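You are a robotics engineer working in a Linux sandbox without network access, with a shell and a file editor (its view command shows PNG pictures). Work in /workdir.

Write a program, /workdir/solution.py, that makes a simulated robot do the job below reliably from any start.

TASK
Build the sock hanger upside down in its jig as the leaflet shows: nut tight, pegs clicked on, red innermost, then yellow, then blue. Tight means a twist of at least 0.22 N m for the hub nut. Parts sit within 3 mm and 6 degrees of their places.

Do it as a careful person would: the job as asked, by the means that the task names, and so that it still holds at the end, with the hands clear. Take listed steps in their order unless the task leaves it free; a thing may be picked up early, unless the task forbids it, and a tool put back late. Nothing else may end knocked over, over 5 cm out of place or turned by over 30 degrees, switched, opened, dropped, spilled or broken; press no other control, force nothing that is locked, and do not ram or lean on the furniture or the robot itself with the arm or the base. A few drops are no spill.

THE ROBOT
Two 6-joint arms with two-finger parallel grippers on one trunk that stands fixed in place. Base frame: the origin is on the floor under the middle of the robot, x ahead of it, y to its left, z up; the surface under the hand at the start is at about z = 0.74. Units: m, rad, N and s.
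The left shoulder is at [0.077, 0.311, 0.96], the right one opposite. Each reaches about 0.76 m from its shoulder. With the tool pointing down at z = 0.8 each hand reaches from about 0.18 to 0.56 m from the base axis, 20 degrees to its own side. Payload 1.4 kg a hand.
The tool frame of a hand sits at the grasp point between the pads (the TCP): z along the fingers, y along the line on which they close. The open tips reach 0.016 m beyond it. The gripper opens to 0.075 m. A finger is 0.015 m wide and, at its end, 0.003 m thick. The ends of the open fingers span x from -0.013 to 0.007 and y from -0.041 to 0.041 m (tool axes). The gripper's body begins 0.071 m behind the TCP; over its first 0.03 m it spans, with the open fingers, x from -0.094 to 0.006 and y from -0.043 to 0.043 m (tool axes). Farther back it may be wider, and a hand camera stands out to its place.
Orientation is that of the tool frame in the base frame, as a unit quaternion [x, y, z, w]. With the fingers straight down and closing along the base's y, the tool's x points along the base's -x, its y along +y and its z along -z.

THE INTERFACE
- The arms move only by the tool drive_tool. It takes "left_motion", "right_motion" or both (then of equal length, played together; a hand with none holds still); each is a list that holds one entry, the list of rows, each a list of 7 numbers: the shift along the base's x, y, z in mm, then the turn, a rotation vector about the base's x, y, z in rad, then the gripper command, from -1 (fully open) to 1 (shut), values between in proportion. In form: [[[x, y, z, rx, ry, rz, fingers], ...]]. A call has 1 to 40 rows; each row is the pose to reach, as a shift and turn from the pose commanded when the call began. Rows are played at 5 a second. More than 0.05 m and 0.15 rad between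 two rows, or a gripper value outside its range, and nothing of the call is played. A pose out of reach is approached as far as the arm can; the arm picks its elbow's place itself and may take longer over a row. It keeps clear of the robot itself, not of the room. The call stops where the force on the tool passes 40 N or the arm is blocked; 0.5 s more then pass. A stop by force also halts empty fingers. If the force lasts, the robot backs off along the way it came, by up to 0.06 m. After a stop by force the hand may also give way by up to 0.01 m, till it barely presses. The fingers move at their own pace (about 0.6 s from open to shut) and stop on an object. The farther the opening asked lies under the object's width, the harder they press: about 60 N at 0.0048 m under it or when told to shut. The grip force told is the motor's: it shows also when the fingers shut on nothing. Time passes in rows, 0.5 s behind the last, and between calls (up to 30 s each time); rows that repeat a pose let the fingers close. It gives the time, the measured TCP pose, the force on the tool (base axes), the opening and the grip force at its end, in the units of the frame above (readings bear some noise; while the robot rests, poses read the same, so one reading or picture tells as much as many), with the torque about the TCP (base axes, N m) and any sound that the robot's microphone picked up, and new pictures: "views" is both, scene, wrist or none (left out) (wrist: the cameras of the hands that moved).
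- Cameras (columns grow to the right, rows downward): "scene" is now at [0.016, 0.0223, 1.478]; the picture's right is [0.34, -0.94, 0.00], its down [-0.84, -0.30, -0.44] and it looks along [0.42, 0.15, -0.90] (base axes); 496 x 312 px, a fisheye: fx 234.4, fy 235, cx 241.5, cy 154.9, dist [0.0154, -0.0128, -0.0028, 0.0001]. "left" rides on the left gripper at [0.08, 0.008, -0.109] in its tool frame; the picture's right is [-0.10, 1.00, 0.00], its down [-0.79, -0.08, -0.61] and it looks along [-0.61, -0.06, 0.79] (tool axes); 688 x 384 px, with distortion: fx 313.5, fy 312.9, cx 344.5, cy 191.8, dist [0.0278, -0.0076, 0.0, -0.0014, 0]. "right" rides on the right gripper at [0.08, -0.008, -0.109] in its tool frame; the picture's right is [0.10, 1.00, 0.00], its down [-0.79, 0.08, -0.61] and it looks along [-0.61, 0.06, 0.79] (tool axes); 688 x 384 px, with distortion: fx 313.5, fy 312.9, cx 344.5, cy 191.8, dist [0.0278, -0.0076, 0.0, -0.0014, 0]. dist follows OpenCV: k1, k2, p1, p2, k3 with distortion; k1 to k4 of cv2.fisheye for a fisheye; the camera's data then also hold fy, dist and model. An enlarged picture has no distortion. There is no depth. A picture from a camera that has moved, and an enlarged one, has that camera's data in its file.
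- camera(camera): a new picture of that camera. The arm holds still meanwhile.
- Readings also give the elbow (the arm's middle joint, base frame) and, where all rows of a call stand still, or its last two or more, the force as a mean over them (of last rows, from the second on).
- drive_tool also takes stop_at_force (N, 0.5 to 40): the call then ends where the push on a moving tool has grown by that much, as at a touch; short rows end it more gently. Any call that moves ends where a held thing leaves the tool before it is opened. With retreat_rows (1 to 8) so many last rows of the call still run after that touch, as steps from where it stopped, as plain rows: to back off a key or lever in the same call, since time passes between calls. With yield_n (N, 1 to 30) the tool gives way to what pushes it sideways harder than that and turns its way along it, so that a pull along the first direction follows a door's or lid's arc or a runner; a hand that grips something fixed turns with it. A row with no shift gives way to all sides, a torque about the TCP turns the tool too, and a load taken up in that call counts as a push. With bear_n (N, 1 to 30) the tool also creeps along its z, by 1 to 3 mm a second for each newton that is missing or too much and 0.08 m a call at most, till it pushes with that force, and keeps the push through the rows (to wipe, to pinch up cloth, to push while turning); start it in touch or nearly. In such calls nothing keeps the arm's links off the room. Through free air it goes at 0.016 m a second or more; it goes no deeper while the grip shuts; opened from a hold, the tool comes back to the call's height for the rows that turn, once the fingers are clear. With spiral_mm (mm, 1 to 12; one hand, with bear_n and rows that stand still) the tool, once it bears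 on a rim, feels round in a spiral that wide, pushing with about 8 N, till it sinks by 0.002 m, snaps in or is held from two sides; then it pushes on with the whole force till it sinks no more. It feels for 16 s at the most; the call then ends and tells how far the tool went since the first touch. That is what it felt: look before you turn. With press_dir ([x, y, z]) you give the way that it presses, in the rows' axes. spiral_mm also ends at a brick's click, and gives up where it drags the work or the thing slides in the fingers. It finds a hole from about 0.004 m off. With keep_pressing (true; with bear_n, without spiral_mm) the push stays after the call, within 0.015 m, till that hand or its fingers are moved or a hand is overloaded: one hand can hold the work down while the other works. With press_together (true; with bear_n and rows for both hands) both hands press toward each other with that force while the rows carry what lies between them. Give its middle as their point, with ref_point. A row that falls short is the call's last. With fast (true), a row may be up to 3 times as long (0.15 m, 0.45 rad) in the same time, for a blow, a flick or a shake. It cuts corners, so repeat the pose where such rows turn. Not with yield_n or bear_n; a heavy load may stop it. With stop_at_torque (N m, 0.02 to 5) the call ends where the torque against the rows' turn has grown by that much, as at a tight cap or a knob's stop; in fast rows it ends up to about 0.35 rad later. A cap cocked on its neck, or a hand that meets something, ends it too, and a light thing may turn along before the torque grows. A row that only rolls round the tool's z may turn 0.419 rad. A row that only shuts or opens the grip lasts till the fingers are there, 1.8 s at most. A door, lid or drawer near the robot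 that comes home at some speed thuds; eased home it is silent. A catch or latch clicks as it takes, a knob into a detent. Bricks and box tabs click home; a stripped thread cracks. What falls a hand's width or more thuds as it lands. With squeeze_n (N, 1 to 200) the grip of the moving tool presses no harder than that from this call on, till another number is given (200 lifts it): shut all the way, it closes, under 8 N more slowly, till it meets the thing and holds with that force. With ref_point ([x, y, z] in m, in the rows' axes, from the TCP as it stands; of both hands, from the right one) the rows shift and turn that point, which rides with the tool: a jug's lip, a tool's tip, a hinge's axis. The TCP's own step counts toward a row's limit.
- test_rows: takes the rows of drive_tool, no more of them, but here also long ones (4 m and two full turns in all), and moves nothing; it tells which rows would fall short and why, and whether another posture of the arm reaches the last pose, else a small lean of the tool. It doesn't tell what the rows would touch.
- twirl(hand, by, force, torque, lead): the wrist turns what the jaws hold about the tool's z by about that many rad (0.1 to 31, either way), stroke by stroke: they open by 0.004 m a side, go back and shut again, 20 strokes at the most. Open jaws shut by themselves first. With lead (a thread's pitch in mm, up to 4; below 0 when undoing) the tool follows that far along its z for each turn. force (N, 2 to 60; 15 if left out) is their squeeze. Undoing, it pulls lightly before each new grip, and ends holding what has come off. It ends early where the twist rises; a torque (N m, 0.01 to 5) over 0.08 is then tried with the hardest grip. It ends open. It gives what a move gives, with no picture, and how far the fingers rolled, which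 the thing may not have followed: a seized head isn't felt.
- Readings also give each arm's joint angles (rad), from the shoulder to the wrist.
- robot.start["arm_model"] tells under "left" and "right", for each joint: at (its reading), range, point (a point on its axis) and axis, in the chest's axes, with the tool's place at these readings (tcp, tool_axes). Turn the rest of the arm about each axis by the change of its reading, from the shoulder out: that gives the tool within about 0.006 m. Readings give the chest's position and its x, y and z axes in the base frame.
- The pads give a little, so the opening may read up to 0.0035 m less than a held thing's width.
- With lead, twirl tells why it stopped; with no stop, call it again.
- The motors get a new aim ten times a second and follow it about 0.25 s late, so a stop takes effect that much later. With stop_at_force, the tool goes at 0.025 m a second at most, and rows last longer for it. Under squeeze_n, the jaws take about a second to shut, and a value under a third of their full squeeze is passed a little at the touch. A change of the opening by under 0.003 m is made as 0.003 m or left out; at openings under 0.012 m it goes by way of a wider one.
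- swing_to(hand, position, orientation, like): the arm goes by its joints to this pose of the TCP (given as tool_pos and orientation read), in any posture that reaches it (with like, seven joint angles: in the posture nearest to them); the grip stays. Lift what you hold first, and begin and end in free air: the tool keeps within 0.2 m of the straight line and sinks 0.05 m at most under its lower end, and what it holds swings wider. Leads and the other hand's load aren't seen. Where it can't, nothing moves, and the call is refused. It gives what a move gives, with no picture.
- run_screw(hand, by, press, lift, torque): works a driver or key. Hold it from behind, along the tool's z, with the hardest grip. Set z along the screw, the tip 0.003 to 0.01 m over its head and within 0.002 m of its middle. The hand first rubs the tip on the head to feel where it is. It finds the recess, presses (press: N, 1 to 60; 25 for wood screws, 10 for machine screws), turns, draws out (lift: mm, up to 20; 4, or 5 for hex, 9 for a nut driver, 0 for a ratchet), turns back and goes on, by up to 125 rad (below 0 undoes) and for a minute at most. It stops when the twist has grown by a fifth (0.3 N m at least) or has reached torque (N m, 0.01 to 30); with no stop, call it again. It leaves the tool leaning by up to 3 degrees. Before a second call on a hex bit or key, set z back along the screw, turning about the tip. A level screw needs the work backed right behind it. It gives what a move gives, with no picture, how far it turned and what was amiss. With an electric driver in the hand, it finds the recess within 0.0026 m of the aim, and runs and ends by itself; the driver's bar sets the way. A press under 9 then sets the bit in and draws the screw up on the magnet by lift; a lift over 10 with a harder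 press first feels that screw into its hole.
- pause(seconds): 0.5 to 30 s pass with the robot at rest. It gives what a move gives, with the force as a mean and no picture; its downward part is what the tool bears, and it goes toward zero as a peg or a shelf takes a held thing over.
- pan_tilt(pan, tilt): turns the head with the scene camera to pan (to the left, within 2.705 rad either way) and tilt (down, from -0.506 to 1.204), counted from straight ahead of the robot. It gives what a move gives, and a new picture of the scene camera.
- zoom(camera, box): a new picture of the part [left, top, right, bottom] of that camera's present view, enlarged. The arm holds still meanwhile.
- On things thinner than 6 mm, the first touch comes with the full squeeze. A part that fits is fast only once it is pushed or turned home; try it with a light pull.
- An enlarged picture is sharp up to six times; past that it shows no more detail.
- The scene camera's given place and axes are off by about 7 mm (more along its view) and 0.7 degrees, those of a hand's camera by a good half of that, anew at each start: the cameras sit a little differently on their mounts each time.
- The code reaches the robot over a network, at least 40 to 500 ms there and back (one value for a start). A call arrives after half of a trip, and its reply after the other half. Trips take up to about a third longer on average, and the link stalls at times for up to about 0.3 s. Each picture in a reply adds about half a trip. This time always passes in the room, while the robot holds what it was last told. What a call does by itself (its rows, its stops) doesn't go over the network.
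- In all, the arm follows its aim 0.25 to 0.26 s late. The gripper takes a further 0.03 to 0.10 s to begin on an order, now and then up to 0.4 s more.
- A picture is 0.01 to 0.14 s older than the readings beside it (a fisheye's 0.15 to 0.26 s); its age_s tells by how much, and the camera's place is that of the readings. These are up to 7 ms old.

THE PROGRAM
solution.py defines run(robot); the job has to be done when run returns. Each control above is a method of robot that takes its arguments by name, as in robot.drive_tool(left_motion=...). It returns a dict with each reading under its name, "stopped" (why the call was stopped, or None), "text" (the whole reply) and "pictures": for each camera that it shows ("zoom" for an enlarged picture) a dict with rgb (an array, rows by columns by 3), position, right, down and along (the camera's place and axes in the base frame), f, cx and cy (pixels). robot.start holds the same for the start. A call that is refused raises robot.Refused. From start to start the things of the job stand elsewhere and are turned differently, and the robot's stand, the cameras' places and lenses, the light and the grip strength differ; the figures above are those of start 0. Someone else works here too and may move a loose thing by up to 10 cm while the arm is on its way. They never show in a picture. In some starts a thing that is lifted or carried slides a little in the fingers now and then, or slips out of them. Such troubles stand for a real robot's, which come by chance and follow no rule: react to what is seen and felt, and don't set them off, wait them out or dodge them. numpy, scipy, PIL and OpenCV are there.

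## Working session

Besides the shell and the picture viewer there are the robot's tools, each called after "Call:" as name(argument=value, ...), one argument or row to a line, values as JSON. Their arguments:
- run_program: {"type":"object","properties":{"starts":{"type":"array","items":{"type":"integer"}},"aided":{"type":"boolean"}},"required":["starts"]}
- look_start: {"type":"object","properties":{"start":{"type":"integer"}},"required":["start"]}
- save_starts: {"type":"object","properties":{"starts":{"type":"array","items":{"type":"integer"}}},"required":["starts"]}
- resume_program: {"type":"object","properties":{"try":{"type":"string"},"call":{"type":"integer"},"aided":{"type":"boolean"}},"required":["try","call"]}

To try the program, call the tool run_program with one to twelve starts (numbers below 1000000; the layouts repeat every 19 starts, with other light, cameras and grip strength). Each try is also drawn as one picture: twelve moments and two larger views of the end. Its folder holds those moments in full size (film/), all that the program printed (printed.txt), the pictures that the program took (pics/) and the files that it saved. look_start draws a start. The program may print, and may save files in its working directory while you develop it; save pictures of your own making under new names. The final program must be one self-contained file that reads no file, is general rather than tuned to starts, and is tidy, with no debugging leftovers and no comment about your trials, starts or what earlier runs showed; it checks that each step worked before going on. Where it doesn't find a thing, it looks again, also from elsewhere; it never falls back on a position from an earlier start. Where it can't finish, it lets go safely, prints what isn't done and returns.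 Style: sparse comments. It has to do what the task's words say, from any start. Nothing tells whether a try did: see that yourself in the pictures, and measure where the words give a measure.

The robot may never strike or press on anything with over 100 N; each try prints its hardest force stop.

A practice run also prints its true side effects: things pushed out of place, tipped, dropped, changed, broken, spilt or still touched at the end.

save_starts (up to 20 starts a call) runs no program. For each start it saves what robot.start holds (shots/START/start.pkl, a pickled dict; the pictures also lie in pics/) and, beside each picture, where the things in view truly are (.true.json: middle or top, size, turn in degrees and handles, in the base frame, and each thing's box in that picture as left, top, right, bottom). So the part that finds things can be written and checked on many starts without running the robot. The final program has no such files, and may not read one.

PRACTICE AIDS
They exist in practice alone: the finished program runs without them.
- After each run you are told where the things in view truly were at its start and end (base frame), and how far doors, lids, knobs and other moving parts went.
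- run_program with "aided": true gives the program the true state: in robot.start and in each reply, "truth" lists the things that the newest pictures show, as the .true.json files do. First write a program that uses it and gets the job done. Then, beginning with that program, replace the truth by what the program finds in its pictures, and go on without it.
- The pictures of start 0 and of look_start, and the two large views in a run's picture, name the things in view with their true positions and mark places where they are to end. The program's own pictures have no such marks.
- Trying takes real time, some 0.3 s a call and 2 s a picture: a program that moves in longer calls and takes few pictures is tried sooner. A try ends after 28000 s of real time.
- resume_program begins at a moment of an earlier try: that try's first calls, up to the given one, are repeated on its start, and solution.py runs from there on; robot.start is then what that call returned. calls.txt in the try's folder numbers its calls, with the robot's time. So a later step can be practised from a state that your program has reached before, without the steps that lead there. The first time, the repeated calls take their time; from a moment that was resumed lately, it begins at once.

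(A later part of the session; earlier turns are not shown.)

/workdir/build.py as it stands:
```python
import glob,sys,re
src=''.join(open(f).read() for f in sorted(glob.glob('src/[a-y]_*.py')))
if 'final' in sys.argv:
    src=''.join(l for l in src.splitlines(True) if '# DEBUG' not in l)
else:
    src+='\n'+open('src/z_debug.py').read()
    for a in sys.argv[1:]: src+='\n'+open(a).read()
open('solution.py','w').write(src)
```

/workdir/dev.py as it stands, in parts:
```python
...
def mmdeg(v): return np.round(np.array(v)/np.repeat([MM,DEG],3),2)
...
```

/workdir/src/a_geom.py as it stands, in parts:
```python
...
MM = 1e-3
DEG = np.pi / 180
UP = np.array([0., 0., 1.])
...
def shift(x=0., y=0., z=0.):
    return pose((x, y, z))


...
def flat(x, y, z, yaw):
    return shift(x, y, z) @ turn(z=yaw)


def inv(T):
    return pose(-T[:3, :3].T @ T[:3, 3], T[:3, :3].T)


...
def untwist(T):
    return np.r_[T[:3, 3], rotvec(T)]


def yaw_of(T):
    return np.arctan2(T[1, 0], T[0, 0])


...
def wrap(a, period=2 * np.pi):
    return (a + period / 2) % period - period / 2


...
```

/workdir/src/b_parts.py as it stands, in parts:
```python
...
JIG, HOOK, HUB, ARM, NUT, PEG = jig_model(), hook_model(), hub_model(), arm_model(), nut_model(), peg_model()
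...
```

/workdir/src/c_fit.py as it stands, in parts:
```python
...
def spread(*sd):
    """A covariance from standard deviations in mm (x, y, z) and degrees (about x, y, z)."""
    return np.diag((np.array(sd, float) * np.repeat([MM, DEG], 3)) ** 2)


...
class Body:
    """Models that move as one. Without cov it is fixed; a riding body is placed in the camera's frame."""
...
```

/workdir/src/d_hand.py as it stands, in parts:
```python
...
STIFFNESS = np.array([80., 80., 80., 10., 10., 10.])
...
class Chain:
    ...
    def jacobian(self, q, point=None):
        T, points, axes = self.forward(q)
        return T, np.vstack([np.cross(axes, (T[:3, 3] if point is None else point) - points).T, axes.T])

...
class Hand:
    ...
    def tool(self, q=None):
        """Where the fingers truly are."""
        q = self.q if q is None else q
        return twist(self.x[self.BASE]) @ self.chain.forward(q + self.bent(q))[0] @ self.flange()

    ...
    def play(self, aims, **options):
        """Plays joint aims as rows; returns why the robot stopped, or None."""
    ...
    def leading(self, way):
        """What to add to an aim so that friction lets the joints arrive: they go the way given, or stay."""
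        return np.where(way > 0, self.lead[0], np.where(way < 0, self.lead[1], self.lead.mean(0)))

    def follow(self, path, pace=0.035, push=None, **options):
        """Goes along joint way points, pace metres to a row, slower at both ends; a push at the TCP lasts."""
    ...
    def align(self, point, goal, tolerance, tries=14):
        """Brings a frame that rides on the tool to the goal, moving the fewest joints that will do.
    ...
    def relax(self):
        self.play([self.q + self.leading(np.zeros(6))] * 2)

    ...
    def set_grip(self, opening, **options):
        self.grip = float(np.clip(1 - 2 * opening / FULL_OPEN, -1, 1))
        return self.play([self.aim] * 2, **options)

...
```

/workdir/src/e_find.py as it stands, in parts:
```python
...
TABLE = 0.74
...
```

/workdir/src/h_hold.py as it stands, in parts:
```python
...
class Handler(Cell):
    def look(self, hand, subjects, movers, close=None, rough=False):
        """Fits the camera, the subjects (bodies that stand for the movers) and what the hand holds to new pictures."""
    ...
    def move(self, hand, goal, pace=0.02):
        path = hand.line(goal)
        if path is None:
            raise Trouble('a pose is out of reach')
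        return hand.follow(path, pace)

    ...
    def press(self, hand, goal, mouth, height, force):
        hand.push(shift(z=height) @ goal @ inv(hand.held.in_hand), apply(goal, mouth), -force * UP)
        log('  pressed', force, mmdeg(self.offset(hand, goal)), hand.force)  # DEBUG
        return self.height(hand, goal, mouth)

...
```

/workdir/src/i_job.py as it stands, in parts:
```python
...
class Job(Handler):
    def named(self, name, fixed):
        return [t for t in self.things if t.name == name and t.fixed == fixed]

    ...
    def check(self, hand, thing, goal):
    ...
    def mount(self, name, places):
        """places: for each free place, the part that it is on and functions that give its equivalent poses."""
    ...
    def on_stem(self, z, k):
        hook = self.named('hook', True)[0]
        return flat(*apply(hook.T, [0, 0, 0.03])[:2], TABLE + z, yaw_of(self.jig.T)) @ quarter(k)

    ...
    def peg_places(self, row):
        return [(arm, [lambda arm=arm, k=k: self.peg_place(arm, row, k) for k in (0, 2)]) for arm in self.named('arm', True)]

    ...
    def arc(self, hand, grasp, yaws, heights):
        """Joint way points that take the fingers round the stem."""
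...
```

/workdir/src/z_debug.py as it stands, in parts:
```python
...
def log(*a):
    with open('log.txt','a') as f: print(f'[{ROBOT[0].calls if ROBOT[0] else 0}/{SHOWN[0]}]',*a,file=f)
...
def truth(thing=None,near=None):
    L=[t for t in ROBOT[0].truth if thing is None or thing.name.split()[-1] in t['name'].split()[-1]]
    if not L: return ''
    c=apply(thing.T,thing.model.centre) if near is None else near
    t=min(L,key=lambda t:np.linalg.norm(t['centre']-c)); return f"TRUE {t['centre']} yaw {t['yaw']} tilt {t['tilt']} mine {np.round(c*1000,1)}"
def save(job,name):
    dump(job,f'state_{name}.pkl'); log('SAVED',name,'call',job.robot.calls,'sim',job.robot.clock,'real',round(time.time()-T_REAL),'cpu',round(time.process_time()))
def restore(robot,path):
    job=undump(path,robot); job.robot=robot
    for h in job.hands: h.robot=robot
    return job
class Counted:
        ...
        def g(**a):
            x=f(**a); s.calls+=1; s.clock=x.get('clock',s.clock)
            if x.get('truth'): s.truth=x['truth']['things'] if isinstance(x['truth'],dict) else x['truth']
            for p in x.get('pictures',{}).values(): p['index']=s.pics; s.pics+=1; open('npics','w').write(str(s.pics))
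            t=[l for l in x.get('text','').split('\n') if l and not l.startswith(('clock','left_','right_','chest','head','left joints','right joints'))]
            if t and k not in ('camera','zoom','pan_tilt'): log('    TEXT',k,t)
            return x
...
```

Call:
resume_program(
  try="022_start11",
  call=269,
  aided=true,
)

```text
start 11: the program ran to its end; ended at 801 s after 91 calls; force stops 0; side effects: hanger nut is still touched; picture: runs/023_start11/film.png
truly, at the start (base frame, m): hanger hook middle [0.272, 0.231, 0.751], turned -15.0 degrees; hanger hub middle [0.268, -0.206, 0.747], turned 33.0 degrees; hanger arm middle [0.381, 0.5, 0.75], turned -154.0 degrees; hanger arm middle [0.499, -0.308, 0.75], turned 71.0 degrees; hanger arm middle [0.472, 0.264, 0.75], turned 163.0 degrees; hanger arm middle [0.558, -0.466, 0.75], turned 71.0 degrees; hub nut middle [0.277, 0.006, 0.75], turned 48.0 degrees; hanger peg middle [0.466, 0.152, 0.791], turned -43.0 degrees; hanger peg middle [0.398, -0.31, 0.791], turned -20.0 degrees; hanger peg middle [0.37, -0.254, 0.791], turned -20.0 degrees; hanger peg middle [0.406, 0.088, 0.791], turned -43.0 degrees; hanger peg middle [0.341, -0.337, 0.791], turned -20.0 degrees; hanger peg middle [0.403, 0.151, 0.791], turned -43.0 degrees; hanger peg middle [0.383, -0.352, 0.791], turned -20.0 degrees; hanger peg middle [0.373, 0.118, 0.791], turned -43.0 degrees; hanger peg middle [0.413, -0.269, 0.791], turned -20.0 degrees
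truly, at the end (base frame, m): hanger hub middle [0.407, -0.02, 0.831], turned -52.0 degrees; hanger arm middle [0.338, -0.078, 0.837], turned -139.0 degrees; hanger arm middle [0.476, 0.038, 0.837], turned 41.0 degrees; hanger arm middle [0.349, 0.048, 0.837], turned 131.0 degrees; hanger arm middle [0.464, -0.088, 0.837], turned -49.0 degrees; hub nut middle [0.406, -0.02, 0.849], turned 141.0 degrees; hanger peg middle [0.466, 0.152, 0.791], turned -43.0 degrees; hanger peg middle [0.398, -0.31, 0.791], turned -20.0 degrees; hanger peg middle [0.37, -0.254, 0.791], turned -20.0 degrees; hanger peg middle [0.406, 0.088, 0.791], turned -43.0 degrees; hanger peg middle [0.341, -0.337, 0.791], turned -20.0 degrees; hanger peg middle [0.403, 0.151, 0.791], turned -43.0 degrees; hanger peg middle [0.383, -0.352, 0.791], turned -20.0 degrees; hanger peg middle [0.373, 0.118, 0.791], turned -43.0 degrees; hanger peg middle [0.413, -0.269, 0.791], turned -20.0 degrees; hanger peg middle [0.356, -0.295, 0.791], turned -20.0 degrees
```

```bash
cd /workdir; grep -v "look \[" runs/023_start11/log.txt | cut -c1-200
```

```text
[270/0] stroke 0 0 [ 0.4  -1.01 -0.67 -0.15 -0.02  0.01] lag [ -5.75  40.38 -10.13  21.66  -9.36 -18.12] [0.06, 0.0, 0.1] [-9.8  5.   1.4] 10.7
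[275/2]   nut z 101.9928191294388 TRUE [0.406, -0.02, 0.853] yaw 127.0 tilt 0 mine [410.5 -13.3 852. ]
[277/2] stroke 1 0 [-0.24 -1.17 -0.46 -0.27  0.2  -0.17] lag [ -5.61  37.83  -5.03  13.73  -8.06 -14.33] [0.05, -0.05, 0.11] [-9.9  5.7  1.6] 13.0
[282/4]   nut z 101.48145292173594 TRUE [0.406, -0.02, 0.852] yaw -28.0 tilt 0 mine [410.4 -13.2 851.5]
[284/4] stroke 2 0 [ 0.45 -0.85 -0.46  0.   -0.08  0.02] lag [ -6.57  40.77  -9.17  20.89 -13.33 -17.95] [0.1, -0.04, 0.07] [-9.7  6.7  1.5] 10.3
[289/6]   nut z 100.80856624762279 TRUE [0.406, -0.02, 0.852] yaw 174.0 tilt 0 mine [410.4 -13.1 850.8]
[291/6] stroke 3 0 [-0.26 -0.21 -1.39  0.03  0.26 -0.02] lag [ -7.69  35.38  -4.73  14.5  -13.41 -16.82] [0.06, -0.18, 0.11] [-10.    6.6   1.1] 14.2
[296/8]   nut z 100.40837466783769 TRUE [0.407, -0.02, 0.851] yaw 20.0 tilt 0 mine [411.1 -13.8 850.4]
[298/8] stroke 4 0 [ 0.29 -0.56 -2.55  0.14  0.15  0.15] lag [ -6.79  35.02  -7.92  21.3  -14.81 -20.78] [0.03, -0.08, 0.12] [-8.9  6.4  1.2] 10.4
[303/10]   nut z 99.54255948782375 TRUE [0.406, -0.02, 0.85] yaw -137.0 tilt 0 mine [410.4 -13.  849.5]
[304/10] SAVED near5 call 304 sim 670.0 real 426 cpu 11
[305/10] stroke 5 0 [ 0.17 -1.8   0.77 -0.18 -0.02  0.33] lag [ -3.65 -10.2   23.49  -9.8  -28.04 -18.83] [0.07, 0.02, 0.12] [ 5.8 -8.1  2.5] 14.9
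[306/10] stroke 5 1 [ 0.7  -1.57  0.42 -0.17  0.18  0.03] lag [ -4.45  -8.24  22.32  -0.5  -18.21 -14.42] [0.16, 0.04, 0.18] [ 5.7 -7.   2.9] 15.2
[307/10] stroke 5 2 [ 0.49 -0.46 -1.1  -0.08  0.27  0.05] lag [ -5.03  37.98  -4.08  31.2  -12.12 -16.45] [0.01, -0.04, 0.13] [-7.6  4.9  3.1] 15.0
[308/10] stroke 5 3 [ 0.08 -0.55 -1.42 -0.08  0.33 -0.11] lag [ -6.61  34.44   1.98  19.87  -8.72 -14.48] [0.08, -0.07, 0.12] [-7.7  4.4  2.5] 15.0
[309/10] stroke 5 4 [-0.57 -0.81 -1.28 -0.24  0.29 -0.22] lag [ -7.73  36.15  -2.31  10.84  -7.66 -12.31] [0.15, -0.11, 0.11] [-10.5   4.9   1.4] 14.4
[314/12]   nut z 98.88261484848314 TRUE [0.406, -0.02, 0.85] yaw 63.0 tilt 0 mine [410.4 -12.9 848.9]
[315/12] SAVED near6 call 315 sim 694.9 real 477 cpu 12
[316/12] stroke 6 0 [-0.35 -1.28  0.48 -0.06 -0.06  0.09] lag [ -3.99 -12.1   24.99 -10.22 -25.96 -15.37] [0.17, 0.06, 0.11] [ 5.5 -7.9  3.1] 12.7
[317/12] stroke 6 1 [ 0.43 -1.36  0.24 -0.18  0.06  0.01] lag [ -5.74  -8.52  22.11  -0.59 -20.46 -14.83] [0.18, 0.12, 0.15] [ 6.2 -8.2  3.8] 12.8
[318/12] stroke 6 2 [ 0.27  0.33 -1.31 -0.02  0.26  0.09] lag [ -5.14  40.13  -7.95  32.38 -12.78 -17.01] [0.02, -0.09, 0.08] [-7.3  4.5  1.9] 12.9
[319/12] stroke 6 3 [-0.22  0.36 -1.99 -0.06  0.24 -0.  ] lag [ -6.1   38.52  -6.67  26.15 -10.39 -15.47] [0.09, -0.05, 0.14] [-8.4  5.5  1.2] 13.0
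[320/12] stroke 6 4 [-0.34 -0.23 -1.5  -0.04  0.2   0.11] lag [ -7.98  38.29  -6.28  16.61 -11.51 -18.64] [0.07, -0.03, 0.14] [-10.4   6.    1.2] 12.8
[325/14]   nut z 98.41327692046364 TRUE [0.406, -0.02, 0.849] yaw -96.0 tilt 0 mine [410.4 -12.8 848.4]
[326/14] SAVED near7 call 326 sim 720.4 real 524 cpu 13
[327/14] stroke 7 0 [ 0.19 -1.33  0.22 -0.04 -0.09  0.16] lag [ -3.7  -11.58  23.2   -9.86 -26.08 -16.4 ] [0.04, 0.02, 0.09] [ 6.5 -7.4  2.9] 14.4
[328/14] stroke 7 1 [ 0.72 -1.44 -0.1  -0.    0.13  0.16] lag [ -4.52 -11.37  26.01  -4.45 -18.91 -16.6 ] [0.15, 0.08, 0.15] [ 6.5 -7.9  3.5] 14.4
[329/14] stroke 7 2 [ 0.3  -0.57 -1.56 -0.07  0.21 -0.03] lag [ -5.84  38.31  -6.21  33.94 -12.75 -15.55] [0.1, -0.06, 0.14] [-8.   4.3  1.8] 13.9
[330/14] stroke 7 3 [-0.23 -0.53 -2.14 -0.16  0.59  1.1 ] lag [ -6.07  36.49  -4.02  28.78 -10.04 -36.33] [-0.02, -0.06, 0.4] [-8.5  3.8  3.1] 12.8
[331/14] stroke 7 4 [-0.14 -0.64 -2.04 -0.34  0.15  0.06] lag [ -6.69  39.03 -10.22  21.02  -6.22 -16.54] [0.0, -0.06, 0.11] [-6.1  2.8  2.1] 9.0
[336/16]   nut z 98.83216558916219 TRUE [0.406, -0.02, 0.849] yaw 142.0 tilt 0 mine [410.7 -13.2 848.8]
[337/16] SAVED near8 call 337 sim 746.5 real 573 cpu 14
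[338/16] stroke 8 0 [-0.4  -6.04 -0.71 -0.99  0.08  0.39] lag [ -0.22 -12.22  20.93   6.32 -35.7  -15.31] [0.02, -0.07, 0.14] [ 6.1 -7.3  2.4] 9.9
[339/16] stroke 8 1 [ 0.6  -5.7  -1.07 -0.69  0.06  0.7 ] lag [ -4.21 -18.13  30.89   7.92 -26.59 -23.74] [0.03, 0.04, 0.21] [ 7.1 -7.2  1.9] 8.3
[340/16] stroke 8 2 [ 0.17  1.34 -3.42  0.34  0.28  1.27] lag [ -6.46  38.73 -13.19  35.62 -22.   -37.06] [0.0, -0.1, 0.34] [-8.1  5.   2. ] 11.8
[341/16] stroke 8 3 [-0.17  0.66 -3.86  0.12  0.48  1.57] lag [ -6.39  38.1  -13.11  36.74 -17.06 -43.73] [0.04, -0.09, 0.44] [-9.7  4.3  0.7] 13.4
[342/16] stroke 8 4 [-0.38  7.06 -3.76  1.16  0.45  0.53] lag [ -0.9   35.09  -7.43  15.11 -32.04 -18.1 ] [0.1, 0.0, 0.11] [-9.5  5.9  1.4] 8.4
[347/18]   nut z 98.77366193579363 TRUE [0.407, -0.021, 0.849] yaw 141.0 tilt 0 mine [411.4 -13.8 848.8]
[348/18] SAVED near9 call 348 sim 773.5 real 619 cpu 15
[349/18] stroke 9 0 [-0.35 -6.81 -0.46 -1.1   0.26  0.97] lag [  1.16 -11.86  21.51   7.2  -37.14 -24.23] [0.1, -0.01, 0.21] [ 6.2 -7.8  2.4] 11.5
[350/18] stroke 9 1 [ -0.17 -12.12  -0.66  -2.16   0.45   0.32] lag [ -1.65 -16.92  24.19  41.33 -24.59 -14.79] [0.12, 0.05, 0.22] [ 6.6 -7.4  1.6] 8.7
[351/18] stroke 9 2 [  0.44 -17.08  -0.11  -3.24  -0.01  -0.68] lag [-10.14  30.31  -0.46  91.19   0.94 -14.38] [0.02, -0.06, 0.13] [-5.1  2.6 -0.4] 7.1
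[352/18]     TEXT drive_tool ['stopped in row 8 (left hand): the held thing left the tool; the commanded pose is now the measured one']
[352/18] STOP stopped in row 8 (left hand): the held thing left the tool; the commanded pose is now the measured one []
[353/18] stroke 9 3 [ -2.29 -24.9    1.42  -4.57   0.12   0.21] lag [-1.93 -0.03  0.12 -5.06  8.3  -2.15] [0.05, 0.01, 0.05] [-0.9 -0.2 -0.2] 0.6
[354/18] stroke 9 4 [  3.91 -22.28   0.07  -3.77  -1.12  -1.77] lag [-27.46  40.4  -12.12  46.82  51.71  -8.4 ] [0.02, -0.1, 0.09] [-11.8   1.7  -0.2] 0.1
[359/20]   nut z 98.60236483900685 TRUE [0.406, -0.019, 0.849] yaw 141.0 tilt 0 mine [410.4 -12.8 848.6]
[360/20] SAVED down call 360 sim 801.2 real 661 cpu 16
```

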